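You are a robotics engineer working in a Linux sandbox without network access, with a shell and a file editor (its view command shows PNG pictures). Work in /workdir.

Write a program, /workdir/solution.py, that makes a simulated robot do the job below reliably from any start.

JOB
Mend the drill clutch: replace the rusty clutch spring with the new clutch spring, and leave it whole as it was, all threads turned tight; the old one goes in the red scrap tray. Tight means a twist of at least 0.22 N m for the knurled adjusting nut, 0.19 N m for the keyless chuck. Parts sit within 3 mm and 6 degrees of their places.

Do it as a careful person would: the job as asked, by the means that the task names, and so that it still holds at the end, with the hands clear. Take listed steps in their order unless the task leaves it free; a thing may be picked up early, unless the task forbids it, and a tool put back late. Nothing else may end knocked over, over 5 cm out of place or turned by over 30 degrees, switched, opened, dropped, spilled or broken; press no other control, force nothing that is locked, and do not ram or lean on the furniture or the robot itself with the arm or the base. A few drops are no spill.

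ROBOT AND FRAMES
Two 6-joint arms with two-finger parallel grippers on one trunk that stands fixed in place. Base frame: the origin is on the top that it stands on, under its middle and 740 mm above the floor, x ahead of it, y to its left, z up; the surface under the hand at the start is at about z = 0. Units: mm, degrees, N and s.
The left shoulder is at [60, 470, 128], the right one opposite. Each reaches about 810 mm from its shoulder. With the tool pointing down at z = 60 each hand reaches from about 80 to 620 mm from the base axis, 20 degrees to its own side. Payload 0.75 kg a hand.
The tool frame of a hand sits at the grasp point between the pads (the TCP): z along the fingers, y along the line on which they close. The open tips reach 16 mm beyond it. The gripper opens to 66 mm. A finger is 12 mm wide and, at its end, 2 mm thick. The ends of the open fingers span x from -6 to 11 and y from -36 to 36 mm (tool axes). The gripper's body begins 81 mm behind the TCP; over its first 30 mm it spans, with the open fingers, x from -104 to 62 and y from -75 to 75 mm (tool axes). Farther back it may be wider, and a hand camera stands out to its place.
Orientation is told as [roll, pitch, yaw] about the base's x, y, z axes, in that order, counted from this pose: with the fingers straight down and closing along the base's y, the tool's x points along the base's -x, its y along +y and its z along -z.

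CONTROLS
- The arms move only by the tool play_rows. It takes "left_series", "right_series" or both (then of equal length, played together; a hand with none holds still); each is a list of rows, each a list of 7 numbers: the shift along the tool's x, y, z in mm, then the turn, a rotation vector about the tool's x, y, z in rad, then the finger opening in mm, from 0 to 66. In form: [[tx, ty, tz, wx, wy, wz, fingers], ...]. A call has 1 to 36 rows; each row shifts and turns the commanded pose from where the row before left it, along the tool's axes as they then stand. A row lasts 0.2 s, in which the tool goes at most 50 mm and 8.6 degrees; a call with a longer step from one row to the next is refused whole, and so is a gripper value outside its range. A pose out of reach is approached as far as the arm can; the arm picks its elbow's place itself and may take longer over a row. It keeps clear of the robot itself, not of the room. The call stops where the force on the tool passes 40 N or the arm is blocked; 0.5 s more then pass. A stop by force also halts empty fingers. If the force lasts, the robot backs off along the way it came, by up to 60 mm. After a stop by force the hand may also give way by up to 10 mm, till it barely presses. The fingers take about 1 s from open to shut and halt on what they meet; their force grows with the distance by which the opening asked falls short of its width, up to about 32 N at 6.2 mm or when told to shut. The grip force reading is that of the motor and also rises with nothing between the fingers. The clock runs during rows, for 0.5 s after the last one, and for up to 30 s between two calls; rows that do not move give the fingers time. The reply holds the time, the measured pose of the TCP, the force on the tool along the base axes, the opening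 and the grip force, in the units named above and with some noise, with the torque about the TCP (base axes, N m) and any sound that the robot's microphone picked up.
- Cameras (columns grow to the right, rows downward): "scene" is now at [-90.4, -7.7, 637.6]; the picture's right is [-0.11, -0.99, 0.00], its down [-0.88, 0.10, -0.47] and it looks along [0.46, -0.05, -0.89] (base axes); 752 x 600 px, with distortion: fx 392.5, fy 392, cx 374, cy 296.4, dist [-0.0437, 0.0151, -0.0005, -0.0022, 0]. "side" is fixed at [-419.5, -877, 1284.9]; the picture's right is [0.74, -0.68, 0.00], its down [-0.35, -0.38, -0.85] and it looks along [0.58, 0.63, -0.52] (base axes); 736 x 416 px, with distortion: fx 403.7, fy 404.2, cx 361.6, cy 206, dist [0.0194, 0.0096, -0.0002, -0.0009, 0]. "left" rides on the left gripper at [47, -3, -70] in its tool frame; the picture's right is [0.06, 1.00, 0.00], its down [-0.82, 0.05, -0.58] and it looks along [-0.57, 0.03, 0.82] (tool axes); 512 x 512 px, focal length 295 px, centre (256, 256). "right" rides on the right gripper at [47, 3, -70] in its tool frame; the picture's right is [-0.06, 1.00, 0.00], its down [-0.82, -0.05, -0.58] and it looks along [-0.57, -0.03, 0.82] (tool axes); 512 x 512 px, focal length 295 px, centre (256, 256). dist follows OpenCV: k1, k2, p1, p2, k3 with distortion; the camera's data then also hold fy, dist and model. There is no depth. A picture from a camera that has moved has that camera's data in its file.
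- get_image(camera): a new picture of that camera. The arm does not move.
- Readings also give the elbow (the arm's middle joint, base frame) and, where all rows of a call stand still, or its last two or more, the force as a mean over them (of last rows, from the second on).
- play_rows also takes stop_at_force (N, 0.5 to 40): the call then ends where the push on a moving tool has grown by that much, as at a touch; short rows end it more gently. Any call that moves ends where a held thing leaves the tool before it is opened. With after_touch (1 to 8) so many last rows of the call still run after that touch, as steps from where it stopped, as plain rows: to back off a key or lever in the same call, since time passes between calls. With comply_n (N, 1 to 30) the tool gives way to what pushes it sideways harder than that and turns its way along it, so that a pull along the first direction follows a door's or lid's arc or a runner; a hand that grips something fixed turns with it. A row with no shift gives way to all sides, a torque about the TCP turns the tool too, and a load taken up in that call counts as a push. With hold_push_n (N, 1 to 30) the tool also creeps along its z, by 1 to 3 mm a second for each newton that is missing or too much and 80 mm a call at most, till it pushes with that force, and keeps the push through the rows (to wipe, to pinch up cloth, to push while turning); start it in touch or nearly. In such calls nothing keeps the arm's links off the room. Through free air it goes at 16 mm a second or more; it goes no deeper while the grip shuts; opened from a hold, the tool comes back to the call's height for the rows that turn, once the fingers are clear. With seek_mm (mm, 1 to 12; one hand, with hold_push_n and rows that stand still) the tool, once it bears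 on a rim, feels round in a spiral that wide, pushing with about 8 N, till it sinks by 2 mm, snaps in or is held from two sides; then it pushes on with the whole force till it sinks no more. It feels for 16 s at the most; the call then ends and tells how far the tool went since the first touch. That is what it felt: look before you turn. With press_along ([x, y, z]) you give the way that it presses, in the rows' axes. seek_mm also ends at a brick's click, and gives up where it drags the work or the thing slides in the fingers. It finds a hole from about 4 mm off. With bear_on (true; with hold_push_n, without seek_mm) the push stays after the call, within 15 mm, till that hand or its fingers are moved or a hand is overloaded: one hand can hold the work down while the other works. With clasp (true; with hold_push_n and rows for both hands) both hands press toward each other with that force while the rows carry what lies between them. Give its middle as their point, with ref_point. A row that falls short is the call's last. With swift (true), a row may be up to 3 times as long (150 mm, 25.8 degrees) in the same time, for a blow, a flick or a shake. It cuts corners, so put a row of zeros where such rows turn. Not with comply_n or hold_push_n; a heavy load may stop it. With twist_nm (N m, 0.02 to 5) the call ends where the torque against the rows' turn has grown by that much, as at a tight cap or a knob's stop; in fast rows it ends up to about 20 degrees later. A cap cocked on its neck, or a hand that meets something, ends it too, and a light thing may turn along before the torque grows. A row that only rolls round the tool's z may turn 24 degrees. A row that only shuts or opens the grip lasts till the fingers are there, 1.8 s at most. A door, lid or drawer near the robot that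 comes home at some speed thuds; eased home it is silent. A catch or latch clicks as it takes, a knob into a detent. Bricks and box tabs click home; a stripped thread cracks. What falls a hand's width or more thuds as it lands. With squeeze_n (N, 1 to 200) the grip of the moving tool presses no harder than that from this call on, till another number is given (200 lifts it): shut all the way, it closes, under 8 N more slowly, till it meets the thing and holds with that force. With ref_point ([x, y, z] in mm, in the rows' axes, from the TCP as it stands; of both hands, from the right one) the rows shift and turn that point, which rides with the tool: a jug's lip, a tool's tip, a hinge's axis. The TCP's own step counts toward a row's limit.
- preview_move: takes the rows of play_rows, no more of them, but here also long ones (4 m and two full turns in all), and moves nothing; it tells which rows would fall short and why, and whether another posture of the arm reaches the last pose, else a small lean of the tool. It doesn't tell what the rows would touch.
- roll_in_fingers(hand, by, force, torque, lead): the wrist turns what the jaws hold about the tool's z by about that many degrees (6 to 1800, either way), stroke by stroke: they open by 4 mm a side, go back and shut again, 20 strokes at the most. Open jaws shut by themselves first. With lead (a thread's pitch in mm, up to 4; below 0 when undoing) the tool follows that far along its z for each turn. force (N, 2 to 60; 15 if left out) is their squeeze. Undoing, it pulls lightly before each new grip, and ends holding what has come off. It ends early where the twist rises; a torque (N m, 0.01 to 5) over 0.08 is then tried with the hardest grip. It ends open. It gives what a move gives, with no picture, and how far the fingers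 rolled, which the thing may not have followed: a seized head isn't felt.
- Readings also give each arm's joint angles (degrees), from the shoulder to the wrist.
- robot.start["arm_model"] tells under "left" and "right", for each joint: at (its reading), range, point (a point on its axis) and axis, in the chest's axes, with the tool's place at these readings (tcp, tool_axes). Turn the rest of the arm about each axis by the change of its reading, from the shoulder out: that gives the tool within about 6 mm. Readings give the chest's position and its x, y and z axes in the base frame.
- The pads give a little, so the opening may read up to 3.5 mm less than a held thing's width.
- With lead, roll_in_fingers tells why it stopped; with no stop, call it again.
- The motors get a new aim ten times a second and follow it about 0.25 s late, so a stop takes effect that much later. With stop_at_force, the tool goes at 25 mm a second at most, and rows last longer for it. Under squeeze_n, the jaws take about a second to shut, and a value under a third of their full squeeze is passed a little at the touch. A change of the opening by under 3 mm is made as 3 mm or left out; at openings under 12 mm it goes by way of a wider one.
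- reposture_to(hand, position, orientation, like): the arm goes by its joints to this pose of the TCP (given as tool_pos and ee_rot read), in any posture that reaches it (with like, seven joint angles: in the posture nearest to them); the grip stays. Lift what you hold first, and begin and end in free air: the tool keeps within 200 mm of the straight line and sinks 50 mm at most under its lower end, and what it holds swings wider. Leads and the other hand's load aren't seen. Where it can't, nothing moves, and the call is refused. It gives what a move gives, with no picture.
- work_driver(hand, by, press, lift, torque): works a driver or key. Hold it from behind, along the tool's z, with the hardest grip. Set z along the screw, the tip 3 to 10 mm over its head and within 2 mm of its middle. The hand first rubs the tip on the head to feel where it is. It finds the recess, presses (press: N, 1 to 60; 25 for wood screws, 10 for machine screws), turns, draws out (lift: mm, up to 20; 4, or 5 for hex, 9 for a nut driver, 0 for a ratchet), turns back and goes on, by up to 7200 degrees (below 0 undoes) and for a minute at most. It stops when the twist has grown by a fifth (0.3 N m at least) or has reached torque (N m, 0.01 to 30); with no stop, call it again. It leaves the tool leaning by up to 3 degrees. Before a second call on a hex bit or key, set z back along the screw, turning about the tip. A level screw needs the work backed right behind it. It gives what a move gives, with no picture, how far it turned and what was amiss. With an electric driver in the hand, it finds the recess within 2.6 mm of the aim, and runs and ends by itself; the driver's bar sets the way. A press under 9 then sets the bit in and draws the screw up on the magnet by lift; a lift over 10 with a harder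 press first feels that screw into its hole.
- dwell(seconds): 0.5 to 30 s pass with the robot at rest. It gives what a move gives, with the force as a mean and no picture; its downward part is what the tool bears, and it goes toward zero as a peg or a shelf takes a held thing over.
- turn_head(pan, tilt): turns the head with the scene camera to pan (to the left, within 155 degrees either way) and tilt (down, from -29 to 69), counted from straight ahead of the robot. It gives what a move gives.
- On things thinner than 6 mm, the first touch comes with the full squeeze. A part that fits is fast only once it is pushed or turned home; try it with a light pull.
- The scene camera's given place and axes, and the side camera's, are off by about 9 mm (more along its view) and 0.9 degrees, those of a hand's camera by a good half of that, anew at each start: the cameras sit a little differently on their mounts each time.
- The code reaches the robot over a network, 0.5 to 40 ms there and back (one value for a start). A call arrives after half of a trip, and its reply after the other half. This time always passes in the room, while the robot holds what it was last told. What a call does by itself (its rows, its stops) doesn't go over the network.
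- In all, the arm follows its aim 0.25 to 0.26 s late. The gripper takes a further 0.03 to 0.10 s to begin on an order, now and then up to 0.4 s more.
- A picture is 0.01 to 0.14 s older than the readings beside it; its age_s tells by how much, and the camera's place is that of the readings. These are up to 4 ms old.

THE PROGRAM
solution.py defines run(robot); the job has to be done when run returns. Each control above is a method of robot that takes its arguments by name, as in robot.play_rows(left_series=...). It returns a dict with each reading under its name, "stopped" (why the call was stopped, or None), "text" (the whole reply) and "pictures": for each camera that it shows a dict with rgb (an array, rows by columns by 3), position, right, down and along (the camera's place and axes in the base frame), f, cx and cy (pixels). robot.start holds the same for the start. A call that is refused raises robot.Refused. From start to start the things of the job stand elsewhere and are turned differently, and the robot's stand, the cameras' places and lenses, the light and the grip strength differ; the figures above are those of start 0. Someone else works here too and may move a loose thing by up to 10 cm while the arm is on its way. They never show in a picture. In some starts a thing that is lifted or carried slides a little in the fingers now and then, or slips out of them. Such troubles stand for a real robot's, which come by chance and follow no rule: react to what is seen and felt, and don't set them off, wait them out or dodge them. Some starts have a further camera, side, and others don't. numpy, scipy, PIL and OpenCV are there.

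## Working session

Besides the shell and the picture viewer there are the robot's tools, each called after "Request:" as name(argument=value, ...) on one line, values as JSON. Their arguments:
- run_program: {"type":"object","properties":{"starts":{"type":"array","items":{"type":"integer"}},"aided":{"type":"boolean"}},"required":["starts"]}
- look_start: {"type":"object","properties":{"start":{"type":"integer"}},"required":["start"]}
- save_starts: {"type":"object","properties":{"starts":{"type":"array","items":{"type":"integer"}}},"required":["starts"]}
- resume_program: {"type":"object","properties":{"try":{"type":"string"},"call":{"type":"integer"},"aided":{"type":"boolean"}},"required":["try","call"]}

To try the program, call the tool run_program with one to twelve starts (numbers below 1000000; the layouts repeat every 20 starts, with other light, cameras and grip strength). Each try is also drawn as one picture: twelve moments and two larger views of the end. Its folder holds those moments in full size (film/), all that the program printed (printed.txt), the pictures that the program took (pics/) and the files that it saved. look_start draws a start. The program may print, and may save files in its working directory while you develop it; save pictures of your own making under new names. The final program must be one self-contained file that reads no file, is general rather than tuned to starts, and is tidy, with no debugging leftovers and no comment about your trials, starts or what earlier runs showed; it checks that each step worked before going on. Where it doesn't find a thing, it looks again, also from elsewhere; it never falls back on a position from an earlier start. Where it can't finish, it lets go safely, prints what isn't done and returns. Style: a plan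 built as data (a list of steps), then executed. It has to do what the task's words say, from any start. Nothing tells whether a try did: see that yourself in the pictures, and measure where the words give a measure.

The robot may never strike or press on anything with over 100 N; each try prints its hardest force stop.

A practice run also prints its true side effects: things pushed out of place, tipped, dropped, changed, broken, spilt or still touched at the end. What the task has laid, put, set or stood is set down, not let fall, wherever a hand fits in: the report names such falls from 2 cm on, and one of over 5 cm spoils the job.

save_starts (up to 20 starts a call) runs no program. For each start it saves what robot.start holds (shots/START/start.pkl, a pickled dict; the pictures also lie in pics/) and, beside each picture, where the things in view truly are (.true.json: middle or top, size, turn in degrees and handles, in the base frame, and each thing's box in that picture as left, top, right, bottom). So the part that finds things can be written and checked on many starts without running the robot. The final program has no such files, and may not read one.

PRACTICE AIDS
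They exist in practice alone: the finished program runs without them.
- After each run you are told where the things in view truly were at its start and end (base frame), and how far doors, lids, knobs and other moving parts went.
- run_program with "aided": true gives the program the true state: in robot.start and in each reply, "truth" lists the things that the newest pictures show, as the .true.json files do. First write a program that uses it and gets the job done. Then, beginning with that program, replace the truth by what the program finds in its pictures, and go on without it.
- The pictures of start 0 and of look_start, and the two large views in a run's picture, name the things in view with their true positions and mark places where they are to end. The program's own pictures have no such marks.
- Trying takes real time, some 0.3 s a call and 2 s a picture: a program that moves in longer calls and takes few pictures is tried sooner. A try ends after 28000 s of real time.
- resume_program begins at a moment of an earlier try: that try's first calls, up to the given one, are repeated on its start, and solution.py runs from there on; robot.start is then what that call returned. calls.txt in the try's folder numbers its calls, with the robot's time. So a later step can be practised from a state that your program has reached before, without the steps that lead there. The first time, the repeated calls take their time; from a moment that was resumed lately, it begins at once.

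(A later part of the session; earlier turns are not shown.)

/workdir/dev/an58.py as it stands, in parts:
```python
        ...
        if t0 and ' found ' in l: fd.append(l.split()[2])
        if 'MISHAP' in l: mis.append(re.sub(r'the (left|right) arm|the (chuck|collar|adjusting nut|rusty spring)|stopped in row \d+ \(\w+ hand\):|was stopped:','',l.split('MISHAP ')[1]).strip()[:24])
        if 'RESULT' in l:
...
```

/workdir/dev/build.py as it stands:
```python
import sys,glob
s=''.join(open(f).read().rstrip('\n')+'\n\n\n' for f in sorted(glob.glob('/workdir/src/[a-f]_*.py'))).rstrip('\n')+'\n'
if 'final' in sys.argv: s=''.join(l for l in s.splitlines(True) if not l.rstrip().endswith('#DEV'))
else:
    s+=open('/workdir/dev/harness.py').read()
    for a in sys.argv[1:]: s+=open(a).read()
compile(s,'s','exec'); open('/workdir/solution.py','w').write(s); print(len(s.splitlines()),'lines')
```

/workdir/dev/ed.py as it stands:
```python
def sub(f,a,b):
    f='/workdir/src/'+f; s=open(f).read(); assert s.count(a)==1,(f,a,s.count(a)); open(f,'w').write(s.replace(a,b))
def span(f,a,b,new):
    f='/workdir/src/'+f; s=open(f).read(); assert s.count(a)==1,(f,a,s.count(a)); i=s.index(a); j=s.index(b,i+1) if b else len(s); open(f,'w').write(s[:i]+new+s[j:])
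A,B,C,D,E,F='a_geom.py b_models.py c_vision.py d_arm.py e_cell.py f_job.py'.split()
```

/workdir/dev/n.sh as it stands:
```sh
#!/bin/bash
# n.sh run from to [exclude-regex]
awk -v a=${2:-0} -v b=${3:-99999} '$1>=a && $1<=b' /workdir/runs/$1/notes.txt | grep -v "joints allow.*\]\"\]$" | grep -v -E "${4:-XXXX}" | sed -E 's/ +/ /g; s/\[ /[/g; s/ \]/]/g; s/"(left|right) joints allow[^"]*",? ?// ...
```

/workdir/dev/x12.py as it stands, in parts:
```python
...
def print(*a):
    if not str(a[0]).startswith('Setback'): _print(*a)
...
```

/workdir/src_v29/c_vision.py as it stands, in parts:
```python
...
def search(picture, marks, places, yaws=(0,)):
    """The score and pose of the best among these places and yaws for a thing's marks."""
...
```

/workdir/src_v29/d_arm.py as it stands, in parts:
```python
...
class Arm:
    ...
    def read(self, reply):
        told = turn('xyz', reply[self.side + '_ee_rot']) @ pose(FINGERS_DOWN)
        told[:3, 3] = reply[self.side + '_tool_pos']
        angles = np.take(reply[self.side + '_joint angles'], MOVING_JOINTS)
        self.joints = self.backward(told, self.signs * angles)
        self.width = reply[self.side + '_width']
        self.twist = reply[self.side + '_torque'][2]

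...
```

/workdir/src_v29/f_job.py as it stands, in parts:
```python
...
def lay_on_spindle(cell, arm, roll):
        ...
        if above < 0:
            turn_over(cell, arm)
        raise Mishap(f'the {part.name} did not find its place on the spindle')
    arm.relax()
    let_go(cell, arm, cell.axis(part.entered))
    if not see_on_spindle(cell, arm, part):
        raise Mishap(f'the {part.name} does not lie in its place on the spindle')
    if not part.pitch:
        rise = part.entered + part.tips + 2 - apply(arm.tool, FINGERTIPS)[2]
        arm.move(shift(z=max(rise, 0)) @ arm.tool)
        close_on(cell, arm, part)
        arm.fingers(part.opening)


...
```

Request:
run_program(starts=[1054,1055,1056,1057,1058,1059,1060,1061,1062,1063])

```text
start 1054: the program ran to its end; ended at 592 s after 409 calls; force stops 0; side effects: none; picture: runs/059_start1054/film.png
truly, at the start (base frame, mm): clutch spring middle [244.0, 178.0, 12.0], turned -75.0 degrees; clutch collar middle [180.0, 0.0, 154.0], turned -90.0 degrees; keyless chuck middle [180.0, 0.0, 206.0], turned -90.0 degrees; red scrap tray top [190.0, -200.0, 4.0], turned -90.0 degrees; scrap tray middle [190.0, -200.0, 13.0], turned -90.0 degrees; spares tray middle [244.0, 178.0, 6.0], turned -75.0 degrees; leaflet middle [566.0, 195.0, 133.0], turned -90.0 degrees
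truly, at the end (base frame, mm): clutch collar middle [180.0, 0.0, 154.0], turned -88.0 degrees; keyless chuck middle [180.0, 0.0, 206.0], turned 69.0 degrees; scrap tray middle [190.0, -200.0, 13.0], turned -90.0 degrees
The new spring is in, the drill is whole and tight, and the old spring is scrapped.

start 1055: the program ran to its end; ended at 604 s after 413 calls; force stops 0; side effects: none; picture: runs/059_start1055/film.png
truly, at the start (base frame, mm): clutch spring middle [138.0, 169.0, 12.0], turned -65.0 degrees; clutch collar middle [230.0, 0.0, 154.0], turned -90.0 degrees; keyless chuck middle [230.0, 0.0, 206.0], turned -90.0 degrees; red scrap tray top [240.0, -200.0, 4.0], turned -90.0 degrees; leaflet middle [527.0, 317.0, 133.0], turned -79.0 degrees; scrap tray middle [240.0, -200.0, 13.0], turned -90.0 degrees
truly, at the end (base frame, mm): clutch collar middle [230.0, 0.0, 154.0], turned -90.0 degrees; keyless chuck middle [230.0, 0.0, 206.0], turned 33.0 degrees; rusty clutch spring middle [239.0, -202.0, 12.0], turned -104.0 degrees; red scrap tray top [240.0, -200.0, 4.0], turned -90.0 degrees; leaflet middle [527.0, 317.0, 133.0], turned -79.0 degrees; scrap tray middle [240.0, -200.0, 13.0], turned -90.0 degrees
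The new spring is in, the drill is whole and tight, and the old spring is scrapped.

start 1056: the program ran to its end; ended at 603 s after 408 calls; force stops 0; side effects: none; picture: runs/059_start1056/film.png
truly, at the start (base frame, mm): clutch spring middle [244.0, 224.0, 12.0], turned -119.0 degrees; clutch collar middle [230.0, 50.0, 154.0], turned -90.0 degrees; keyless chuck middle [230.0, 50.0, 206.0], turned -90.0 degrees; red scrap tray top [240.0, -150.0, 4.0], turned -90.0 degrees; leaflet middle [503.0, 369.0, 133.0], turned -100.0 degrees; spares tray middle [244.0, 224.0, 6.0], turned -119.0 degrees
truly, at the end (base frame, mm): clutch spring middle [229.0, 51.0, 148.0], turned -136.0 degrees; clutch collar middle [230.0, 50.0, 154.0], turned -89.0 degrees; keyless chuck middle [230.0, 50.0, 206.0], turned 77.0 degrees; rusty clutch spring middle [238.0, -150.0, 12.0], turned -105.0 degrees; red scrap tray top [240.0, -150.0, 4.0], turned -90.0 degrees; leaflet middle [503.0, 369.0, 133.0], turned -100.0 degrees; spares tray middle [244.0, 224.0, 6.0], turned -119.0 degrees; scrap tray middle [240.0, -150.0, 13.0], turned -90.0 degrees
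The new spring is in, the drill is whole and tight, and the old spring is scrapped.

start 1057: the program ran to its end; ended at 593 s after 396 calls; force stops 0; side effects: none; picture: runs/059_start1057/film.png
truly, at the start (base frame, mm): clutch spring middle [337.0, 224.0, 12.0], turned -115.0 degrees; clutch collar middle [230.0, 50.0, 154.0], turned -90.0 degrees; keyless chuck middle [230.0, 50.0, 206.0], turned -90.0 degrees; red scrap tray top [240.0, -150.0, 4.0], turned -90.0 degrees; leaflet middle [579.0, 316.0, 133.0], turned -81.0 degrees; spares tray middle [337.0, 224.0, 6.0], turned -115.0 degrees
truly, at the end (base frame, mm): clutch spring middle [229.0, 50.0, 148.0], turned -143.0 degrees; clutch collar middle [230.0, 50.0, 154.0], turned -90.0 degrees; keyless chuck middle [230.0, 50.0, 206.0], turned 67.0 degrees; rusty clutch spring middle [239.0, -152.0, 12.0], turned -102.0 degrees; red scrap tray top [240.0, -150.0, 4.0], turned -90.0 degrees; leaflet middle [579.0, 316.0, 133.0], turned -81.0 degrees; spares tray middle [337.0, 224.0, 6.0], turned -115.0 degrees
The new spring is in, the drill is whole and tight, and the old spring is scrapped.

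start 1058: the program ran to its end; ended at 628 s after 432 calls; force stops 0; side effects: none; picture: runs/059_start1058/film.png
truly, at the start (base frame, mm): clutch spring middle [118.0, 312.0, 12.0], turned -66.0 degrees; clutch collar middle [180.0, 100.0, 154.0], turned -90.0 degrees; keyless chuck middle [180.0, 100.0, 206.0], turned -90.0 degrees; red scrap tray top [190.0, -100.0, 4.0], turned -90.0 degrees; spares tray middle [118.0, 312.0, 6.0], turned -66.0 degrees; leaflet middle [576.0, 276.0, 133.0], turned -89.0 degrees
truly, at the end (base frame, mm): clutch spring middle [180.0, 101.0, 148.0], turned 60.0 degrees; clutch collar middle [180.0, 100.0, 154.0], turned -90.0 degrees; keyless chuck middle [180.0, 100.0, 206.0], turned 57.0 degrees; rusty clutch spring middle [191.0, -100.0, 12.0], turned -89.0 degrees; red scrap tray top [190.0, -100.0, 4.0], turned -90.0 degrees; spares tray middle [118.0, 312.0, 6.0], turned -66.0 degrees; leaflet middle [576.0, 276.0, 133.0], turned -89.0 degrees
The new spring is in, the drill is whole and tight, and the old spring is scrapped.

start 1059: the program ran to its end; ended at 579 s after 403 calls; force stops 0; side effects: none; picture: runs/059_start1059/film.png
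truly, at the start (base frame, mm): clutch spring middle [80.0, 178.0, 12.0], turned -64.0 degrees; clutch collar middle [180.0, 0.0, 154.0], turned -90.0 degrees; keyless chuck middle [180.0, 0.0, 206.0], turned -90.0 degrees; red scrap tray top [190.0, -200.0, 4.0], turned -90.0 degrees; leaflet middle [510.0, 240.0, 133.0], turned -70.0 degrees; scrap tray middle [190.0, -200.0, 13.0], turned -90.0 degrees
truly, at the end (base frame, mm): clutch spring middle [179.0, 1.0, 148.0], turned -55.0 degrees; knurled adjusting nut middle [180.0, 0.0, 162.0], turned -69.0 degrees; clutch collar middle [180.0, 0.0, 154.0], turned -90.0 degrees; keyless chuck middle [180.0, 0.0, 206.0], turned 69.0 degrees; rusty clutch spring middle [188.0, -200.0, 12.0], turned -101.0 degrees; red scrap tray top [190.0, -200.0, 4.0], turned -90.0 degrees; leaflet middle [510.0, 240.0, 133.0], turned -70.0 degrees; scrap tray middle [190.0, -200.0, 13.0], turned -90.0 degrees
The new spring is in, the drill is whole and tight, and the old spring is scrapped.

start 1060: the program ran to its end; ended at 620 s after 433 calls; force stops 0; side effects: none; picture: runs/059_start1060/film.png
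truly, at the start (base frame, mm): clutch spring middle [145.0, 151.0, 12.0], turned -62.0 degrees; clutch collar middle [230.0, 0.0, 154.0], turned -90.0 degrees; keyless chuck middle [230.0, 0.0, 206.0], turned -90.0 degrees; red scrap tray top [240.0, -200.0, 4.0], turned -90.0 degrees; leaflet middle [473.0, 371.0, 133.0], turned -79.0 degrees; scrap tray middle [240.0, -200.0, 13.0], turned -90.0 degrees
truly, at the end (base frame, mm): clutch spring middle [231.0, 0.0, 148.0], turned -13.0 degrees; knurled adjusting nut middle [230.0, 0.0, 162.0], turned -46.0 degrees; clutch collar middle [230.0, 0.0, 154.0], turned -90.0 degrees; keyless chuck middle [230.0, 0.0, 206.0], turned 45.0 degrees; rusty clutch spring middle [240.0, -201.0, 12.0], turned -104.0 degrees; red scrap tray top [240.0, -200.0, 4.0], turned -90.0 degrees; leaflet middle [473.0, 371.0, 133.0], turned -79.0 degrees; scrap tray middle [240.0, -200.0, 13.0], turned -90.0 degrees
Setback: the rusty spring slid in the fingers.
The new spring is in, the drill is whole and tight, and the old spring is scrapped.

start 1061: the program ran to its end; ended at 572 s after 398 calls; force stops 0; side effects: none; picture: runs/059_start1061/film.png
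truly, at the start (base frame, mm): clutch spring middle [220.0, 87.0, 12.0], turned -72.0 degrees; clutch collar middle [280.0, -100.0, 154.0], turned -90.0 degrees; keyless chuck middle [280.0, -100.0, 206.0], turned -90.0 degrees; red scrap tray top [290.0, -300.0, 4.0], turned -90.0 degrees; scrap tray middle [290.0, -300.0, 13.0], turned -90.0 degrees
truly, at the end (base frame, mm): clutch spring middle [279.0, -100.0, 148.0], turned -57.0 degrees; clutch collar middle [280.0, -100.0, 154.0], turned -89.0 degrees; keyless chuck middle [280.0, -100.0, 206.0], turned 50.0 degrees; rusty clutch spring middle [288.0, -300.0, 12.0], turned -113.0 degrees; red scrap tray top [290.0, -300.0, 4.0], turned -90.0 degrees; scrap tray middle [290.0, -300.0, 13.0], turned -90.0 degrees
The new spring is in, the drill is whole and tight, and the old spring is scrapped.

start 1062: the program ran to its end; ended at 603 s after 418 calls; force stops 0; side effects: none; picture: runs/059_start1062/film.png
truly, at the start (base frame, mm): clutch spring middle [220.0, 258.0, 12.0], turned -108.0 degrees; clutch collar middle [180.0, 100.0, 154.0], turned -90.0 degrees; keyless chuck middle [180.0, 100.0, 206.0], turned -90.0 degrees; red scrap tray top [190.0, -100.0, 4.0], turned -90.0 degrees; leaflet middle [454.0, 416.0, 133.0], turned -91.0 degrees; spares tray middle [220.0, 258.0, 6.0], turned -108.0 degrees
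truly, at the end (base frame, mm): clutch spring middle [180.0, 101.0, 148.0], turned -128.0 degrees; clutch collar middle [180.0, 100.0, 154.0], turned -90.0 degrees; keyless chuck middle [180.0, 100.0, 206.0], turned 69.0 degrees; rusty clutch spring middle [189.0, -99.0, 12.0], turned -95.0 degrees; red scrap tray top [190.0, -100.0, 4.0], turned -90.0 degrees; leaflet middle [454.0, 416.0, 133.0], turned -91.0 degrees; spares tray middle [220.0, 258.0, 6.0], turned -108.0 degrees
The new spring is in, the drill is whole and tight, and the old spring is scrapped.

start 1063: the program ran to its end; ended at 606 s after 417 calls; force stops 0; side effects: none; picture: runs/059_start1063/film.png
truly, at the start (base frame, mm): clutch spring middle [162.0, 99.0, 12.0], turned -98.0 degrees; clutch collar middle [180.0, -50.0, 154.0], turned -90.0 degrees; keyless chuck middle [180.0, -50.0, 206.0], turned -90.0 degrees; red scrap tray top [190.0, -250.0, 4.0], turned -90.0 degrees; scrap tray middle [190.0, -250.0, 13.0], turned -90.0 degrees; leaflet middle [523.0, 180.0, 133.0], turned -83.0 degrees
truly, at the end (base frame, mm): clutch spring middle [180.0, -49.0, 148.0], turned -132.0 degrees; knurled adjusting nut middle [180.0, -50.0, 162.0], turned -79.0 degrees; clutch collar middle [180.0, -50.0, 154.0], turned -90.0 degrees; keyless chuck middle [180.0, -50.0, 206.0], turned 51.0 degrees; rusty clutch spring middle [189.0, -254.0, 12.0], turned -105.0 degrees; red scrap tray top [190.0, -250.0, 4.0], turned -90.0 degrees; scrap tray middle [190.0, -250.0, 13.0], turned -90.0 degrees; leaflet middle [523.0, 180.0, 133.0], turned -83.0 degrees
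The new spring is in, the drill is whole and tight, and the old spring is scrapped.
```

```bash
cd /workdir && ls runs/059_start1054 runs/059_start1054/pics | head -30; ls runs/059_start1054/pics/*.png | wc -l; ls runs/059_start1054/film
```

```text
runs/059_start1054:
calls.txt
film
film.png
pics
printed.txt
solution.py

runs/059_start1054/pics:
000_left.json
000_left.png
000_right.json
000_right.png
000_scene.json
000_scene.png
000_side.json
000_side.png
003_left.json
003_left.png
006_left.json
006_left.png
008_left.json
008_left.png
011_left.json
011_left.png
013_left.json
013_left.png
016_left.json
016_left.png
021_right.json
77
00_0s.png
01_24s.png
02_51s.png
03_84s.png
04_107s.png
05_141s.png
06_179s.png
07_223s.png
08_277s.png
09_387s.png
10_482s.png
11_592s.png
```

View /workdir/runs/059_start1054/film.png

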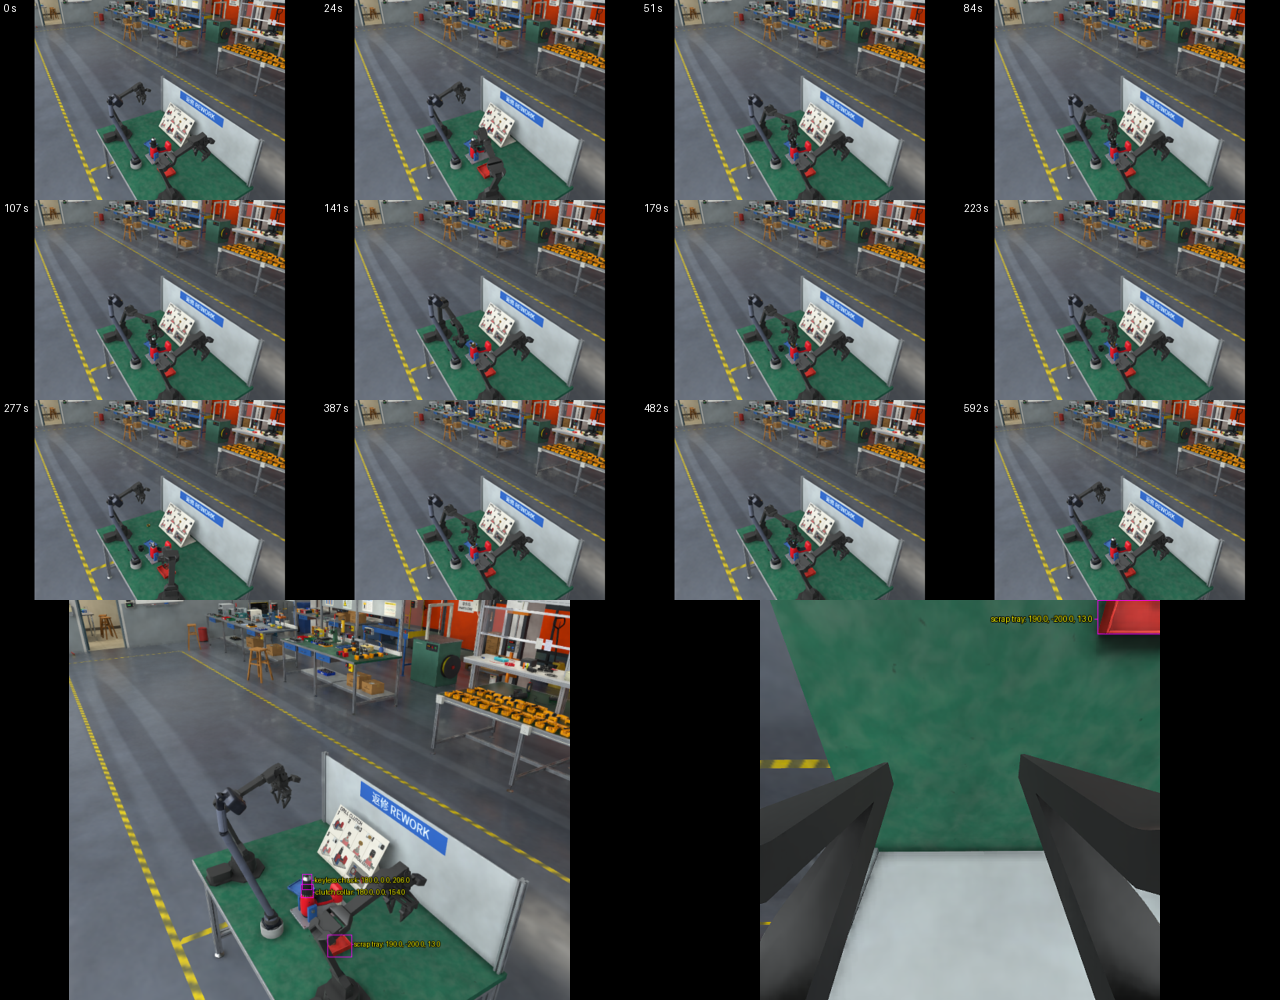

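```bash
cd /workdir && python3 - <<'EOF'
import glob,cv2,numpy as np
rows=[]
for run,lo,hi in (('059_start1054',36,50),('059_start1055',38,50)):
    fs=sorted(f for f in glob.glob('runs/%s/pics/*.png'%run) if '000_' not in f)[lo:hi][:12]
    ims=[]
    for f in fs:
        im=cv2.resize(cv2.rotate(cv2.imread(f),cv2.ROTATE_180),(200,200),interpolation=cv2.INTER_AREA); cv2.putText(im,run[9:]+' '+f.split('/')[-1][:5],(3,14),0,.45,(0,255,255),1); ims.append(im)
    rows+= [np.hstack(ims[:6]),np.hstack(ims[6:12])]
cv2.imwrite('/tmp/a.png',np.vstack(rows))
EOF
```

```text
(no output)
```

View /tmp/a.png

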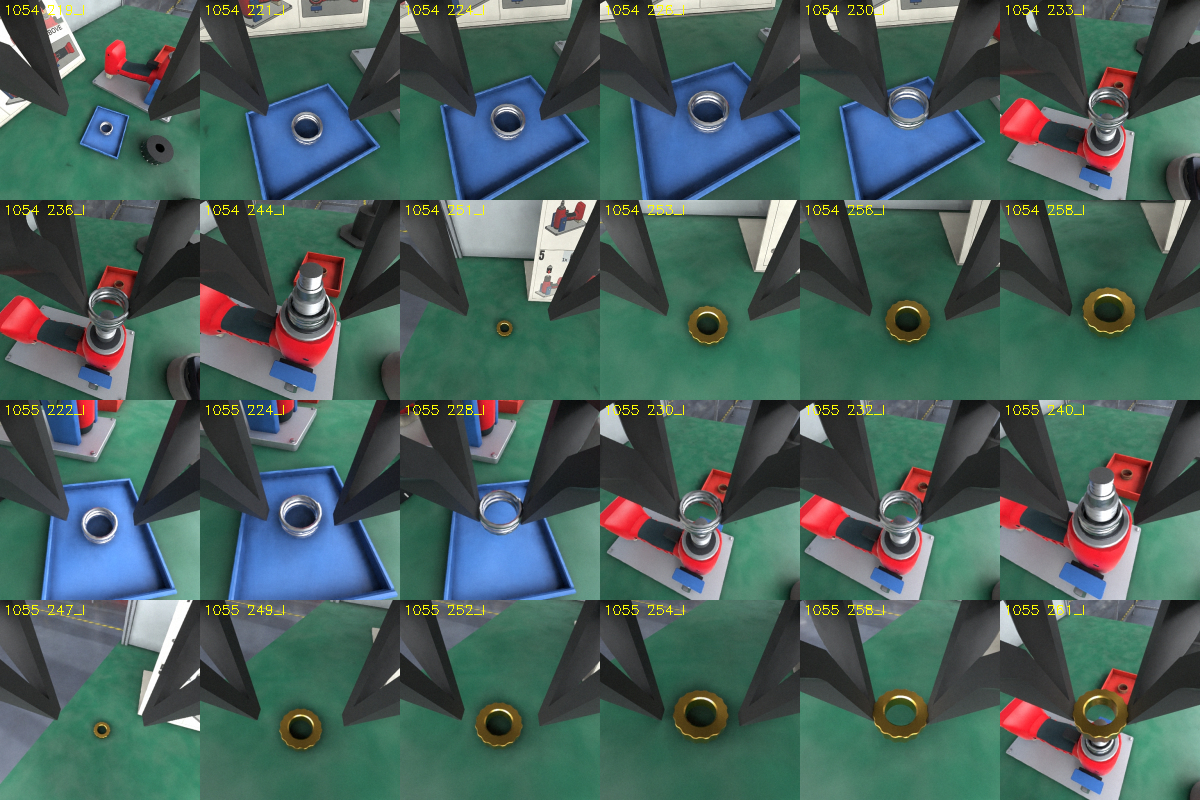

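```bash
cd /workdir && python3 - <<'EOF'
import glob,re,numpy as np,collections
out=[]
n=0
for f in sorted(glob.glob('runs/0[45]*_start10*/notes.txt')+glob.glob('runs/04*_start[0-9][0-9]/notes.txt')):
    L=open(f).read().splitlines(); last={}; n+=1; slipped=False; step=''; tr={}
    for l in L:
        if '=====' in l: step=l.split('=====')[1]; slipped=False
        if 'MISHAP' in l and 'no longer' not in l: slipped=True; last={}
        m=re.search(r'match (.*?) (\d\.\d+) \[([^]]*)\] \[([^]]*)\]',l)
        if m and float(m.group(2))>.3:
            p=np.array(m.group(4).split(),float)
            if p[2]<50: last[m.group(1)]=p
            else: last.pop(m.group(1),None)
        m=re.search(r' hold (.*?) \d',l)
        if m: last.pop(m.group(1),None)
        m=re.search(r'found (.*?) (\d\.\d+) \[([^]]*)\]',l)
        if m:
            p=np.array(m.group(3).split(),float); k=m.group(1)
            if k in last and np.hypot(*(p-last[k])[:2])>12: out.append((f.split('/')[1],l[:7],k,round(np.hypot(*(p-last[k])[:2])),step))
            last[k]=p
        m=re.search(r'tray (scrap tray|spares tray) (\d\.\d+) \[([^]]*)\]',l)
        if m and float(m.group(2))>.8:
            p=np.array(m.group(3).split(),float); k=m.group(1)
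            if k in tr and np.hypot(*(p-tr[k]))>18: out.append((f.split('/')[1],l[:7],k,round(np.hypot(*(p-tr[k]))),step))
            tr[k]=p
print(n)
for o in out: print(*o)
EOF
```

```text
112
042_start41  137.0  chuck 22  set the chuck aside
042_start41  145.1  chuck 23  set the chuck aside
043_start46  496.1  adjusting nut 13  put the nut on
043_start51  335.7  adjusting nut 97  set the nut aside
044_start61  136.4  chuck 97  unscrew the chuck
044_start61  207.8  scrap tray 24  pull the collar off and set it aside
044_start63  422.9  rusty spring 58  put the rusty spring in the scrap tray
044_start65  223.9  collar 66  pull the collar off and set it aside
045_start45  390.9  adjusting nut 58  set the nut aside
045_start51  345.5  adjusting nut 99  set the nut aside
045_start83  322.0  adjusting nut 27  set the nut aside
045_start83  326.2  adjusting nut 34  set the nut aside
045_start86  712.1  chuck 54  put the chuck on
047_start87  584.2  chuck 97  put the chuck on
048_start1007  541.6  collar 42  put the collar on
048_start1007  545.8  collar 19  put the collar on
049_start10  679.8  collar 82  drop collar
049_start10  705.8  collar 207  drop collar
049_start10 1091.4  adjusting nut 13  drop nut
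049_start10 1117.4  adjusting nut 14  drop nut
049_start10  679.8  collar 82  drop collar
049_start10  705.8  collar 207  drop collar
049_start10 1091.4  adjusting nut 13  drop nut
049_start10 1117.4  adjusting nut 14  drop nut
050_start10  925.5  collar 16  drop collar
050_start10  940.9  collar 17  drop collar
050_start10  978.9  collar 14  drop collar
050_start10  987.6  collar 13  drop collar
050_start10 1001.9  collar 15  drop collar
050_start10 1028.5  collar 12  drop collar
050_start10 1038.3  collar 13  drop collar
050_start10 1251.6  collar 211  drop collar
050_start10 1442.1  adjusting nut 24  drop nut
050_start10 1923.5  rusty spring 103  drop rusty
051_start1012  508.2  chuck 56  put the chuck on
051_start1015  355.2  adjusting nut 61  put the nut on
051_start1016    7.9  scrap tray 32  find the drill and the trays
051_start1016    7.9  spares tray 20  find the drill and the trays
051_start1016   10.6  spares tray 20  find the drill and the trays
051_start1016   13.5  scrap tray 33  find the drill and the trays
051_start1017  455.1  collar 53  put the collar on
051_start1018  339.0  adjusting nut 82  put the nut on
051_start1022  282.8  scrap tray 20  put the rusty spring in the scrap tray
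052_start1004  482.2  collar 56  put the collar on
052_start1025  330.2  adjusting nut 18  put the nut on
052_start1025  339.1  adjusting nut 70  put the nut on
052_start1026  346.1  adjusting nut 90  put the nut on
052_start1029  454.9  adjusting nut 75  set the nut aside
052_start1029  618.2  new spring 109  put the new spring on
052_start1029  636.1  new spring 287  put the new spring on
052_start1029  644.5  new spring 278  put the new spring on
052_start1029  655.4  new spring 221  put the new spring on
052_start1029  659.5  new spring 243  put the new spring on
052_start1029  666.9  new spring 124  put the new spring on
052_start1029  671.7  new spring 143  put the new spring on
052_start1029  689.6  new spring 204  put the new spring on
052_start1029  707.3  new spring 71  put the new spring on
052_start1029  713.3  new spring 146  put the new spring on
052_start1029  719.7  new spring 139  put the new spring on
052_start1029  724.9  new spring 149  put the new spring on
052_start1029  732.1  new spring 166  put the new spring on
052_start1029  748.8  new spring 191  put the new spring on
052_start1029  782.0  new spring 28  put the new spring on
052_start1029  791.1  new spring 289  put the new spring on
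052_start1029  797.9  new spring 260  put the new spring on
052_start1029  805.6  new spring 213  put the new spring on
052_start1029  819.3  new spring 28  put the new spring on
052_start1029  829.5  new spring 231  put the new spring on
052_start1029  834.5  new spring 270  put the new spring on
052_start1029  856.1  new spring 98  put the new spring on
052_start1029  861.8  new spring 91  put the new spring on
052_start1029  868.1  new spring 96  put the new spring on
052_start1029  899.6  new spring 128  put the new spring on
052_start1029  905.9  new spring 113  put the new spring on
052_start1029  911.7  new spring 100  put the new spring on
052_start1029  928.1  new spring 99  put the new spring on
052_start1029  941.4  new spring 13  put the new spring on
052_start1029  947.8  new spring 171  put the new spring on
052_start1029  953.1  new spring 332  put the new spring on
052_start1029  957.1  new spring 162  put the new spring on
052_start1029  981.4  new spring 129  put the new spring on
052_start1029  986.3  new spring 120  put the new spring on
052_start1029  991.6  new spring 237  put the new spring on
052_start1029  996.5  new spring 170  put the new spring on
052_start1029 1003.9  new spring 203  put the new spring on
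052_start1029 1015.2  new spring 107  put the new spring on
052_start1029 1027.2  new spring 173  put the new spring on
052_start1029 1031.4  new spring 173  put the new spring on
052_start1029 1065.3  new spring 113  put the new spring on
052_start1029 1080.5  new spring 242  put the new spring on
052_start1029 1091.4  new spring 103  put the new spring on
052_start1029 1111.5  new spring 112  put the new spring on
052_start1029 1121.5  new spring 105  put the new spring on
052_start1029 1132.1  new spring 22  put the new spring on
052_start1029 1139.2  new spring 210  put the new spring on
052_start1029 1151.7  new spring 212  put the new spring on
052_start1030  137.5  chuck 20  set the chuck aside
052_start1030  143.9  chuck 19  set the chuck aside
052_start1032   26.3  spares tray 26  find the drill and the trays
053_start1034  736.2  chuck 55  put the chuck on
053_start1041  645.2  chuck 95  put the chuck on
056_start10  293.4  chuck 22  drop chuck
056_start10  311.6  chuck 23  drop chuck
056_start10  332.0  chuck 16  drop chuck
056_start10  346.2  chuck 21  drop chuck
058_start1053  524.2  collar 69  put the collar on
```

```bash
cd /workdir && python3 dev/build.py && rm -rf runs/0[0-3]*/pics && du -sh runs
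```

```text
2005 lines
13G	runs
```

Request:
run_program(starts=[1064,1065,1066,1067,1068,1069,1070,1071,1072,1073])

```text
start 1064: the program ran to its end; ended at 644 s after 440 calls; force stops 0; side effects: none; picture: runs/060_start1064/film.png
truly, at the start (base frame, mm): clutch spring middle [240.0, 191.0, 12.0], turned -65.0 degrees; clutch collar middle [280.0, 0.0, 154.0], turned -90.0 degrees; keyless chuck middle [280.0, 0.0, 206.0], turned -90.0 degrees; red scrap tray top [290.0, -200.0, 4.0], turned -90.0 degrees; leaflet middle [482.0, 367.0, 133.0], turned -91.0 degrees; scrap tray middle [290.0, -200.0, 13.0], turned -90.0 degrees; spares tray middle [240.0, 191.0, 6.0], turned -65.0 degrees
truly, at the end (base frame, mm): clutch spring middle [281.0, 1.0, 148.0], turned -75.0 degrees; knurled adjusting nut middle [280.0, 0.0, 162.0], turned -83.0 degrees; clutch collar middle [280.0, 0.0, 154.0], turned -91.0 degrees; keyless chuck middle [280.0, 0.0, 206.0], turned 18.0 degrees; rusty clutch spring middle [290.0, -198.0, 12.0], turned -106.0 degrees; red scrap tray top [290.0, -200.0, 4.0], turned -90.0 degrees; leaflet middle [482.0, 367.0, 133.0], turned -91.0 degrees; scrap tray middle [290.0, -200.0, 13.0], turned -90.0 degrees; spares tray middle [240.0, 191.0, 6.0], turned -65.0 degrees
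The new spring is in, the drill is whole and tight, and the old spring is scrapped.
clock 643.9 calls 440 pics 75 cpu 33 MB 266

start 1065: the program ran to its end; ended at 630 s after 423 calls; force stops 0; side effects: none; picture: runs/060_start1065/film.png
truly, at the start (base frame, mm): clutch spring middle [246.0, 335.0, 12.0], turned -105.0 degrees; clutch collar middle [180.0, 100.0, 154.0], turned -90.0 degrees; keyless chuck middle [180.0, 100.0, 206.0], turned -90.0 degrees; red scrap tray top [190.0, -100.0, 4.0], turned -90.0 degrees; leaflet middle [458.0, 399.0, 133.0], turned -95.0 degrees; spares tray middle [246.0, 335.0, 6.0], turned -105.0 degrees
truly, at the end (base frame, mm): clutch collar middle [180.0, 100.0, 154.0], turned -92.0 degrees; keyless chuck middle [180.0, 100.0, 206.0], turned 103.0 degrees; rusty clutch spring middle [192.0, -96.0, 12.0], turned -91.0 degrees; red scrap tray top [190.0, -100.0, 4.0], turned -90.0 degrees; leaflet middle [458.0, 399.0, 133.0], turned -95.0 degrees; spares tray middle [246.0, 335.0, 6.0], turned -105.0 degrees
The new spring is in, the drill is whole and tight, and the old spring is scrapped.
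clock 629.6 calls 423 pics 79 cpu 34 MB 271

start 1066: the program ran to its end; ended at 595 s after 404 calls; force stops 0; side effects: none; picture: runs/060_start1066/film.png
truly, at the start (base frame, mm): clutch spring middle [128.0, 177.0, 12.0], turned -117.0 degrees; clutch collar middle [130.0, -50.0, 154.0], turned -90.0 degrees; keyless chuck middle [130.0, -50.0, 206.0], turned -90.0 degrees; red scrap tray top [140.0, -250.0, 4.0], turned -90.0 degrees; leaflet middle [408.0, 240.0, 133.0], turned -106.0 degrees; scrap tray middle [140.0, -250.0, 13.0], turned -90.0 degrees
truly, at the end (base frame, mm): clutch spring middle [130.0, -49.0, 148.0], turned -153.0 degrees; knurled adjusting nut middle [130.0, -50.0, 162.0], turned -44.0 degrees; clutch collar middle [130.0, -50.0, 154.0], turned -90.0 degrees; keyless chuck middle [130.0, -50.0, 206.0], turned 67.0 degrees; rusty clutch spring middle [140.0, -252.0, 12.0], turned -101.0 degrees; red scrap tray top [140.0, -250.0, 4.0], turned -90.0 degrees; leaflet middle [408.0, 240.0, 133.0], turned -106.0 degrees; scrap tray middle [140.0, -250.0, 13.0], turned -90.0 degrees
The new spring is in, the drill is whole and tight, and the old spring is scrapped.
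clock 595.1 calls 404 pics 73 cpu 33 MB 265

start 1067: the program ran to its end; ended at 595 s after 397 calls; force stops 0; side effects: none; picture: runs/060_start1067/film.png
truly, at the start (base frame, mm): clutch spring middle [275.0, 213.0, 12.0], turned -60.0 degrees; clutch collar middle [180.0, 50.0, 154.0], turned -90.0 degrees; keyless chuck middle [180.0, 50.0, 206.0], turned -90.0 degrees; red scrap tray top [190.0, -150.0, 4.0], turned -90.0 degrees; leaflet middle [511.0, 344.0, 133.0], turned -101.0 degrees; spares tray middle [275.0, 213.0, 6.0], turned -60.0 degrees
truly, at the end (base frame, mm): clutch spring middle [180.0, 50.0, 148.0], turned -88.0 degrees; clutch collar middle [180.0, 50.0, 154.0], turned -90.0 degrees; keyless chuck middle [180.0, 50.0, 206.0], turned 69.0 degrees; rusty clutch spring middle [190.0, -153.0, 12.0], turned -100.0 degrees; red scrap tray top [190.0, -150.0, 4.0], turned -90.0 degrees; leaflet middle [511.0, 344.0, 133.0], turned -101.0 degrees; spares tray middle [275.0, 213.0, 6.0], turned -60.0 degrees
The new spring is in, the drill is whole and tight, and the old spring is scrapped.
clock 595.3 calls 397 pics 73 cpu 30 MB 266

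start 1068: the program ran to its end; ended at 627 s after 438 calls; force stops 0; side effects: none; picture: runs/060_start1068/film.png
truly, at the start (base frame, mm): clutch spring middle [407.0, 96.0, 12.0], turned -115.0 degrees; clutch collar middle [280.0, -100.0, 154.0], turned -90.0 degrees; keyless chuck middle [280.0, -100.0, 206.0], turned -90.0 degrees; red scrap tray top [290.0, -300.0, 4.0], turned -90.0 degrees; scrap tray middle [290.0, -300.0, 13.0], turned -90.0 degrees
truly, at the end (base frame, mm): clutch spring middle [279.0, -99.0, 148.0], turned -137.0 degrees; knurled adjusting nut middle [280.0, -100.0, 162.0], turned -57.0 degrees; clutch collar middle [280.0, -100.0, 154.0], turned -90.0 degrees; keyless chuck middle [280.0, -100.0, 206.0], turned 55.0 degrees; rusty clutch spring middle [289.0, -303.0, 12.0], turned -113.0 degrees; red scrap tray top [290.0, -300.0, 4.0], turned -90.0 degrees; scrap tray middle [290.0, -300.0, 13.0], turned -90.0 degrees
Setback: the fingers missed the new spring.
The new spring is in, the drill is whole and tight, and the old spring is scrapped.
clock 627.4 calls 438 pics 79 cpu 34 MB 271

start 1069: the program ran to its end; ended at 596 s after 404 calls; force stops 0; side effects: none; picture: runs/060_start1069/film.png
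truly, at the start (base frame, mm): clutch spring middle [151.0, 64.0, 12.0], turned -75.0 degrees; clutch collar middle [180.0, -100.0, 154.0], turned -90.0 degrees; keyless chuck middle [180.0, -100.0, 206.0], turned -90.0 degrees; red scrap tray top [190.0, -300.0, 4.0], turned -90.0 degrees; leaflet middle [412.0, 230.0, 133.0], turned -87.0 degrees; scrap tray middle [190.0, -300.0, 13.0], turned -90.0 degrees
truly, at the end (base frame, mm): clutch spring middle [179.0, -101.0, 148.0], turned -39.0 degrees; clutch collar middle [180.0, -100.0, 154.0], turned -89.0 degrees; keyless chuck middle [180.0, -100.0, 206.0], turned 70.0 degrees; rusty clutch spring middle [189.0, -301.0, 12.0], turned -110.0 degrees; red scrap tray top [190.0, -300.0, 4.0], turned -90.0 degrees; leaflet middle [412.0, 230.0, 133.0], turned -87.0 degrees; scrap tray middle [190.0, -300.0, 13.0], turned -90.0 degrees
The new spring is in, the drill is whole and tight, and the old spring is scrapped.
clock 596.1 calls 404 pics 75 cpu 35 MB 267

start 1070: the program ran to its end; ended at 642 s after 439 calls; force stops 0; side effects: none; picture: runs/060_start1070/film.png
truly, at the start (base frame, mm): clutch spring middle [330.0, 254.0, 12.0], turned -68.0 degrees; clutch collar middle [230.0, 50.0, 154.0], turned -90.0 degrees; keyless chuck middle [230.0, 50.0, 206.0], turned -90.0 degrees; red scrap tray top [240.0, -150.0, 4.0], turned -90.0 degrees; spares tray middle [330.0, 254.0, 6.0], turned -68.0 degrees; leaflet middle [585.0, 335.0, 133.0], turned -79.0 degrees
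truly, at the end (base frame, mm): clutch spring middle [230.0, 51.0, 148.0], turned -129.0 degrees; clutch collar middle [230.0, 50.0, 154.0], turned -90.0 degrees; keyless chuck middle [230.0, 50.0, 206.0], turned 17.0 degrees; rusty clutch spring middle [239.0, -152.0, 12.0], turned -104.0 degrees; red scrap tray top [240.0, -150.0, 4.0], turned -90.0 degrees; spares tray middle [330.0, 254.0, 6.0], turned -68.0 degrees; leaflet middle [585.0, 335.0, 133.0], turned -79.0 degrees
Setback: the left arm was stopped: stopped in row 8 (left hand): the held thing left the tool; the commanded pose is now the measured one.
The new spring is in, the drill is whole and tight, and the old spring is scrapped.
clock 642.2 calls 439 pics 78 cpu 35 MB 272

start 1071: the program ran to its end; ended at 631 s after 415 calls; force stops 0; side effects: none; picture: runs/060_start1071/film.png
truly, at the start (base frame, mm): clutch spring middle [202.0, 289.0, 12.0], turned -97.0 degrees; clutch collar middle [180.0, 100.0, 154.0], turned -90.0 degrees; keyless chuck middle [180.0, 100.0, 206.0], turned -90.0 degrees; red scrap tray top [190.0, -100.0, 4.0], turned -90.0 degrees; leaflet middle [459.0, 392.0, 133.0], turned -94.0 degrees; spares tray middle [202.0, 289.0, 6.0], turned -97.0 degrees
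truly, at the end (base frame, mm): clutch spring middle [179.0, 100.0, 148.0], turned -132.0 degrees; clutch collar middle [180.0, 100.0, 154.0], turned -92.0 degrees; keyless chuck middle [180.0, 100.0, 206.0], turned 69.0 degrees; rusty clutch spring middle [190.0, -98.0, 12.0], turned -95.0 degrees; red scrap tray top [190.0, -100.0, 4.0], turned -90.0 degrees; leaflet middle [459.0, 392.0, 133.0], turned -94.0 degrees; spares tray middle [202.0, 289.0, 6.0], turned -97.0 degrees
The new spring is in, the drill is whole and tight, and the old spring is scrapped.
clock 630.8 calls 415 pics 73 cpu 31 MB 255

start 1072: the program ran to its end; ended at 658 s after 444 calls; force stops 0; side effects: none; picture: runs/060_start1072/film.png
truly, at the start (base frame, mm): clutch spring middle [336.0, 266.0, 12.0], turned -58.0 degrees; clutch collar middle [280.0, 50.0, 154.0], turned -90.0 degrees; keyless chuck middle [280.0, 50.0, 206.0], turned -90.0 degrees; red scrap tray top [290.0, -150.0, 4.0], turned -90.0 degrees; spares tray middle [336.0, 266.0, 6.0], turned -58.0 degrees; leaflet middle [603.0, 349.0, 133.0], turned -82.0 degrees
truly, at the end (base frame, mm): clutch collar middle [280.0, 50.0, 154.0], turned -90.0 degrees; keyless chuck middle [280.0, 50.0, 206.0], turned 50.0 degrees; rusty clutch spring middle [289.0, -151.0, 12.0], turned -103.0 degrees; red scrap tray top [290.0, -150.0, 4.0], turned -90.0 degrees; spares tray middle [336.0, 266.0, 6.0], turned -58.0 degrees; leaflet middle [603.0, 349.0, 133.0], turned -82.0 degrees
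Setback: the fingers missed the rusty spring.
Setback: the left arm was stopped: stopped in row 4 (left hand): the held thing left the tool; the commanded pose is now the measured one.
Setback: the collar is no longer where it was.
The new spring is in, the drill is whole and tight, and the old spring is scrapped.
clock 657.8 calls 444 pics 82 cpu 46 MB 299

start 1073: the program ran to its end; ended at 625 s after 426 calls; force stops 0; side effects: none; picture: runs/060_start1073/film.png
truly, at the start (base frame, mm): clutch spring middle [202.0, 156.0, 12.0], turned -93.0 degrees; clutch collar middle [280.0, 0.0, 154.0], turned -90.0 degrees; keyless chuck middle [280.0, 0.0, 206.0], turned -90.0 degrees; red scrap tray top [290.0, -200.0, 4.0], turned -90.0 degrees; leaflet middle [499.0, 336.0, 133.0], turned -100.0 degrees; scrap tray middle [290.0, -200.0, 13.0], turned -90.0 degrees
truly, at the end (base frame, mm): clutch spring middle [280.0, 1.0, 148.0], turned -139.0 degrees; clutch collar middle [280.0, 0.0, 154.0], turned -89.0 degrees; keyless chuck middle [280.0, 0.0, 206.0], turned 29.0 degrees; rusty clutch spring middle [290.0, -202.0, 12.0], turned -106.0 degrees; red scrap tray top [290.0, -200.0, 4.0], turned -90.0 degrees; leaflet middle [499.0, 336.0, 133.0], turned -100.0 degrees; scrap tray middle [290.0, -200.0, 13.0], turned -90.0 degrees
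The new spring is in, the drill is whole and tight, and the old spring is scrapped.
clock 624.6 calls 426 pics 73 cpu 31 MB 255
```

```bash
cd /workdir && for r in 060_start1068 060_start1072; do t=$(grep "MISHAP.*missed" runs/$r/notes.txt | head -1 | awk '{print int($1)}'); W=200 dev/n.sh $r $((t-9)) $((t+12)) "drill [0-9]|hold\?|tray|deep|finger fix"; echo; done
```

```text
 315.2 c203 p42 move left 9 [292.2 -101.7 155.7] miss [1.1 -0.8 9.7] [-0.1 0.8 0. -0.1 0.4 -0.]
 316.0 c204 p42 settle left [292. -101.9 149.5] miss [0.8 -0.9 3.5] [-0. 0.4 -0.3 0.1 0.6 -0.] trim [0.1 0.1 -1.4]
 316.7 c205 p42 settle left [291.6 -102. 146.5] miss [0.5 -1.1 0.5] [0. 0.1 -0.3 0.1 0.6 0.1] trim [-0.2 0.4 -2.8]
 318.1 c206 p42 move left 4 [291.5 -102.1 137.6] miss [0.4 -1.2 -0.4] [-0. 0.3 -0.9 -0.1 1.2 0.1]
 319.9 c208 p42 fingers 52 51.80 [293.6 -106.7 144.9]
 319.9 c209 p43 match new spring 0.54 [291.1 -101. 140.] [290.7 -100.5 139.]
 320.9 c210 p43 move left 1 [293.9 -106.7 143.] miss [0.3 -0. -2.] [-0. 0.1 -0.6 -0.1 0.6 0.1]
 322.2 c211 p43 fingers 0 43.20 [293.5 -106.4 141.5]
 322.2 c211 p43 MISHAP the fingers missed the new spring
 323.4 c212 p43 fingers 66.00 66.00 [292.1 -106.9 142.]
 329.4 c213 p43 move left 27 [297. 466.7 309.4] miss [-2.1 -1.7 -0.6] [0.4 0.4 -0.5 -0.1 0.1 -0.5]
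 330.7 c214 p43 fingers 52 53.80 [315.1 -473.3 309.3]

 263.1 c158 p28 move right 23 [288. 56.6 195.4] miss [-0.9 -0.5 -2.5] [-0.1 0.7 -1.8 -0. 1.1 -0.]
 264.3 c160 p29 settle right [288.7 56.5 200.3] miss [-0.2 -0.6 2.4] [0.1 0.1 0.2 -0.2 -0.3 -0.1] trim [0. 0. 0.]
 266.0 c161 p29 move right 6 [289.4 57.6 147.4] miss [0.5 0.5 3.5] [0.1 0.1 0.5 -0.2 -0.3 0.1]
 266.0 c162 p30 match rusty spring 0.52 [287.4 53. 140.] [287.4 53.6 141.1]
 267.3 c163 p30 settle right [288.8 55.8 139.8] miss [-0.1 -1.3 -4.1] [-0. -0.3 -0.1 0.2 -0.3 -0.1] trim [0. 0. 0.]
 268.1 c164 p30 settle right [288.9 58. 147.4] miss [0. 0.8 3.5] [-0. -0.3 1.2 -0.1 -0.9 0.2] trim [0.1 0.5 1.6]
 268.9 c165 p30 settle right [290.9 57.4 148.9] miss [2. 0.3 5.] [0.1 0.2 0.5 0.2 -0.1 -0.1] trim [0.1 0.2 0.3]
 269.6 c166 p30 settle right [287.2 57.2 140.3] miss [-1.7 0.1 -3.6] [-0.1 0.2 -1.1 -0.2 0.9 0.1] trim [-0.7 0.1 -1.8]
 270.8 c167 p30 fingers 0 45.80 [288.7 55.9 136.9]
 270.8 c167 p30 MISHAP the fingers missed the rusty spring
 271.7 c168 p30 fingers 66.00 66.00 [294.7 465.1 310.1]
 272.7 c169 p30 fingers 66.00 65.90 [285.5 57.2 136.5]
 274.0 c170 p30 fingers 52 52.40 [285.5 57.2 136.5]
 274.8 c171 p30 move right 1 [288.8 55.9 142.3] miss [-0.1 -1.2 -1.5] [0. 0.1 -0.5 0. 0.2 0.1]
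 274.8 c172 p31 match rusty spring 0.48 [287.4 53. 140.] [287.7 53. 140.7]
 275.7 c173 p31 settle right [289. 57.2 145.1] miss [0.1 0.2 1.3] [0. -0.3 0.7 -0. -0.6 -0.3] trim [-0.1 0. -0.3]
 277.6 c174 p31 fingers 0 30.80 [289.4 58.7 144.6]
 280.4 c175 p31 move right 11 [287.5 52.8 193.5] miss [0.1 -0.2 -1.5] [0. -0.3 0.2 0. -0.2 0.1]
 280.4 c176 p32 hold rusty spring 0.53 [5.9 0. 19.5] change [0.9 0. -0.] 0.00
```

```bash
cd /workdir && python3 - <<'EOF'
import glob,re,numpy as np
a=[];b=[]
for f in sorted(glob.glob('runs/0[456]*_start10[0-9][0-9]/notes.txt')):
    L=open(f).read().splitlines(); step=''
    for i,l in enumerate(L):
        if '=====' in l: step=l.split('=====')[1]
        m=re.search(r'fingers 0 (\S+) \[([^]]*)\]',l)
        if m:
            z=float(m.group(2).split()[2]); w=float(m.group(1))
            if z>100 and 'rusty' in step: a.append((z,w))
            if z>100 and 'new spring' in step: b.append((z,w))
for x in a,b:
    x=np.array(sorted(x)); print(len(x),np.percentile(x[:,0],[0,5,25,50,75,95,100]).round(1)); print(x[x[:,1]>33].tolist(), x[:8].tolist())
EOF
cat runs/0[456]*_start10[0-9][0-9]/notes.txt | grep MISHAP | cut -c19- | sed -E 's/(left|right)/X/g; s/row [0-9]+/row/; s/; the comm.*//' | sort | uniq -c | sort -rn | head -30
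```

```text
62 [136.9 140.5 142.5 143.1 144.1 145.1 147.7]
[[136.9, 45.8], [137.5, 37.0], [137.8, 36.9]] [[136.9, 45.8], [137.5, 37.0], [137.8, 36.9], [140.5, 30.8], [140.8, 31.0], [141.2, 30.7], [141.4, 30.8], [141.5, 30.8]]
63 [139.3 140.7 144.2 146.2 148.1 150.2 151.7]
[[139.5, 36.2], [141.5, 43.2]] [[139.3, 30.7], [139.5, 36.2], [140.6, 31.0], [140.7, 30.7], [141.0, 30.7], [141.5, 30.7], [141.5, 43.2], [141.7, 30.8]]
     13 ISHAP the adjusting nut is no longer where it was
     10 ISHAP the X arm was stopped: stopped in row (X hand): the held thing X the tool
      8 ISHAP the hands find no room at the chuck
      8 ISHAP the hands find no room at the adjusting nut
      6 ISHAP the hands find no room at the new spring
      3 ISHAP the fingers missed the rusty spring
      3 ISHAP the fingers missed the new spring
      3 ISHAP the chuck is no longer where it was
      2 ISHAP the new spring is no longer where it was
      2 ISHAP the collar is no longer where it was
      2 ISHAP the adjusting nut slid in the fingers
      1 ISHAP the fingers missed the adjusting nut
      1 ISHAP the adjusting nut was not got into a good grip
      1 ISHAP the adjusting nut does not lie in its place on the spindle
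      1 ISHAP the adjusting nut did not find its place on the spindle
```

```bash
cd /workdir && cat > dev/e82.py <<'EOF'
from ed import *
sub(F,"rise = part.entered + part.tips + 2 - apply","rise = part.entered + part.tips + 4 - apply")
EOF
cd dev && python3 e82.py && cd .. && python3 dev/build.py
```

```text
2005 lines
```

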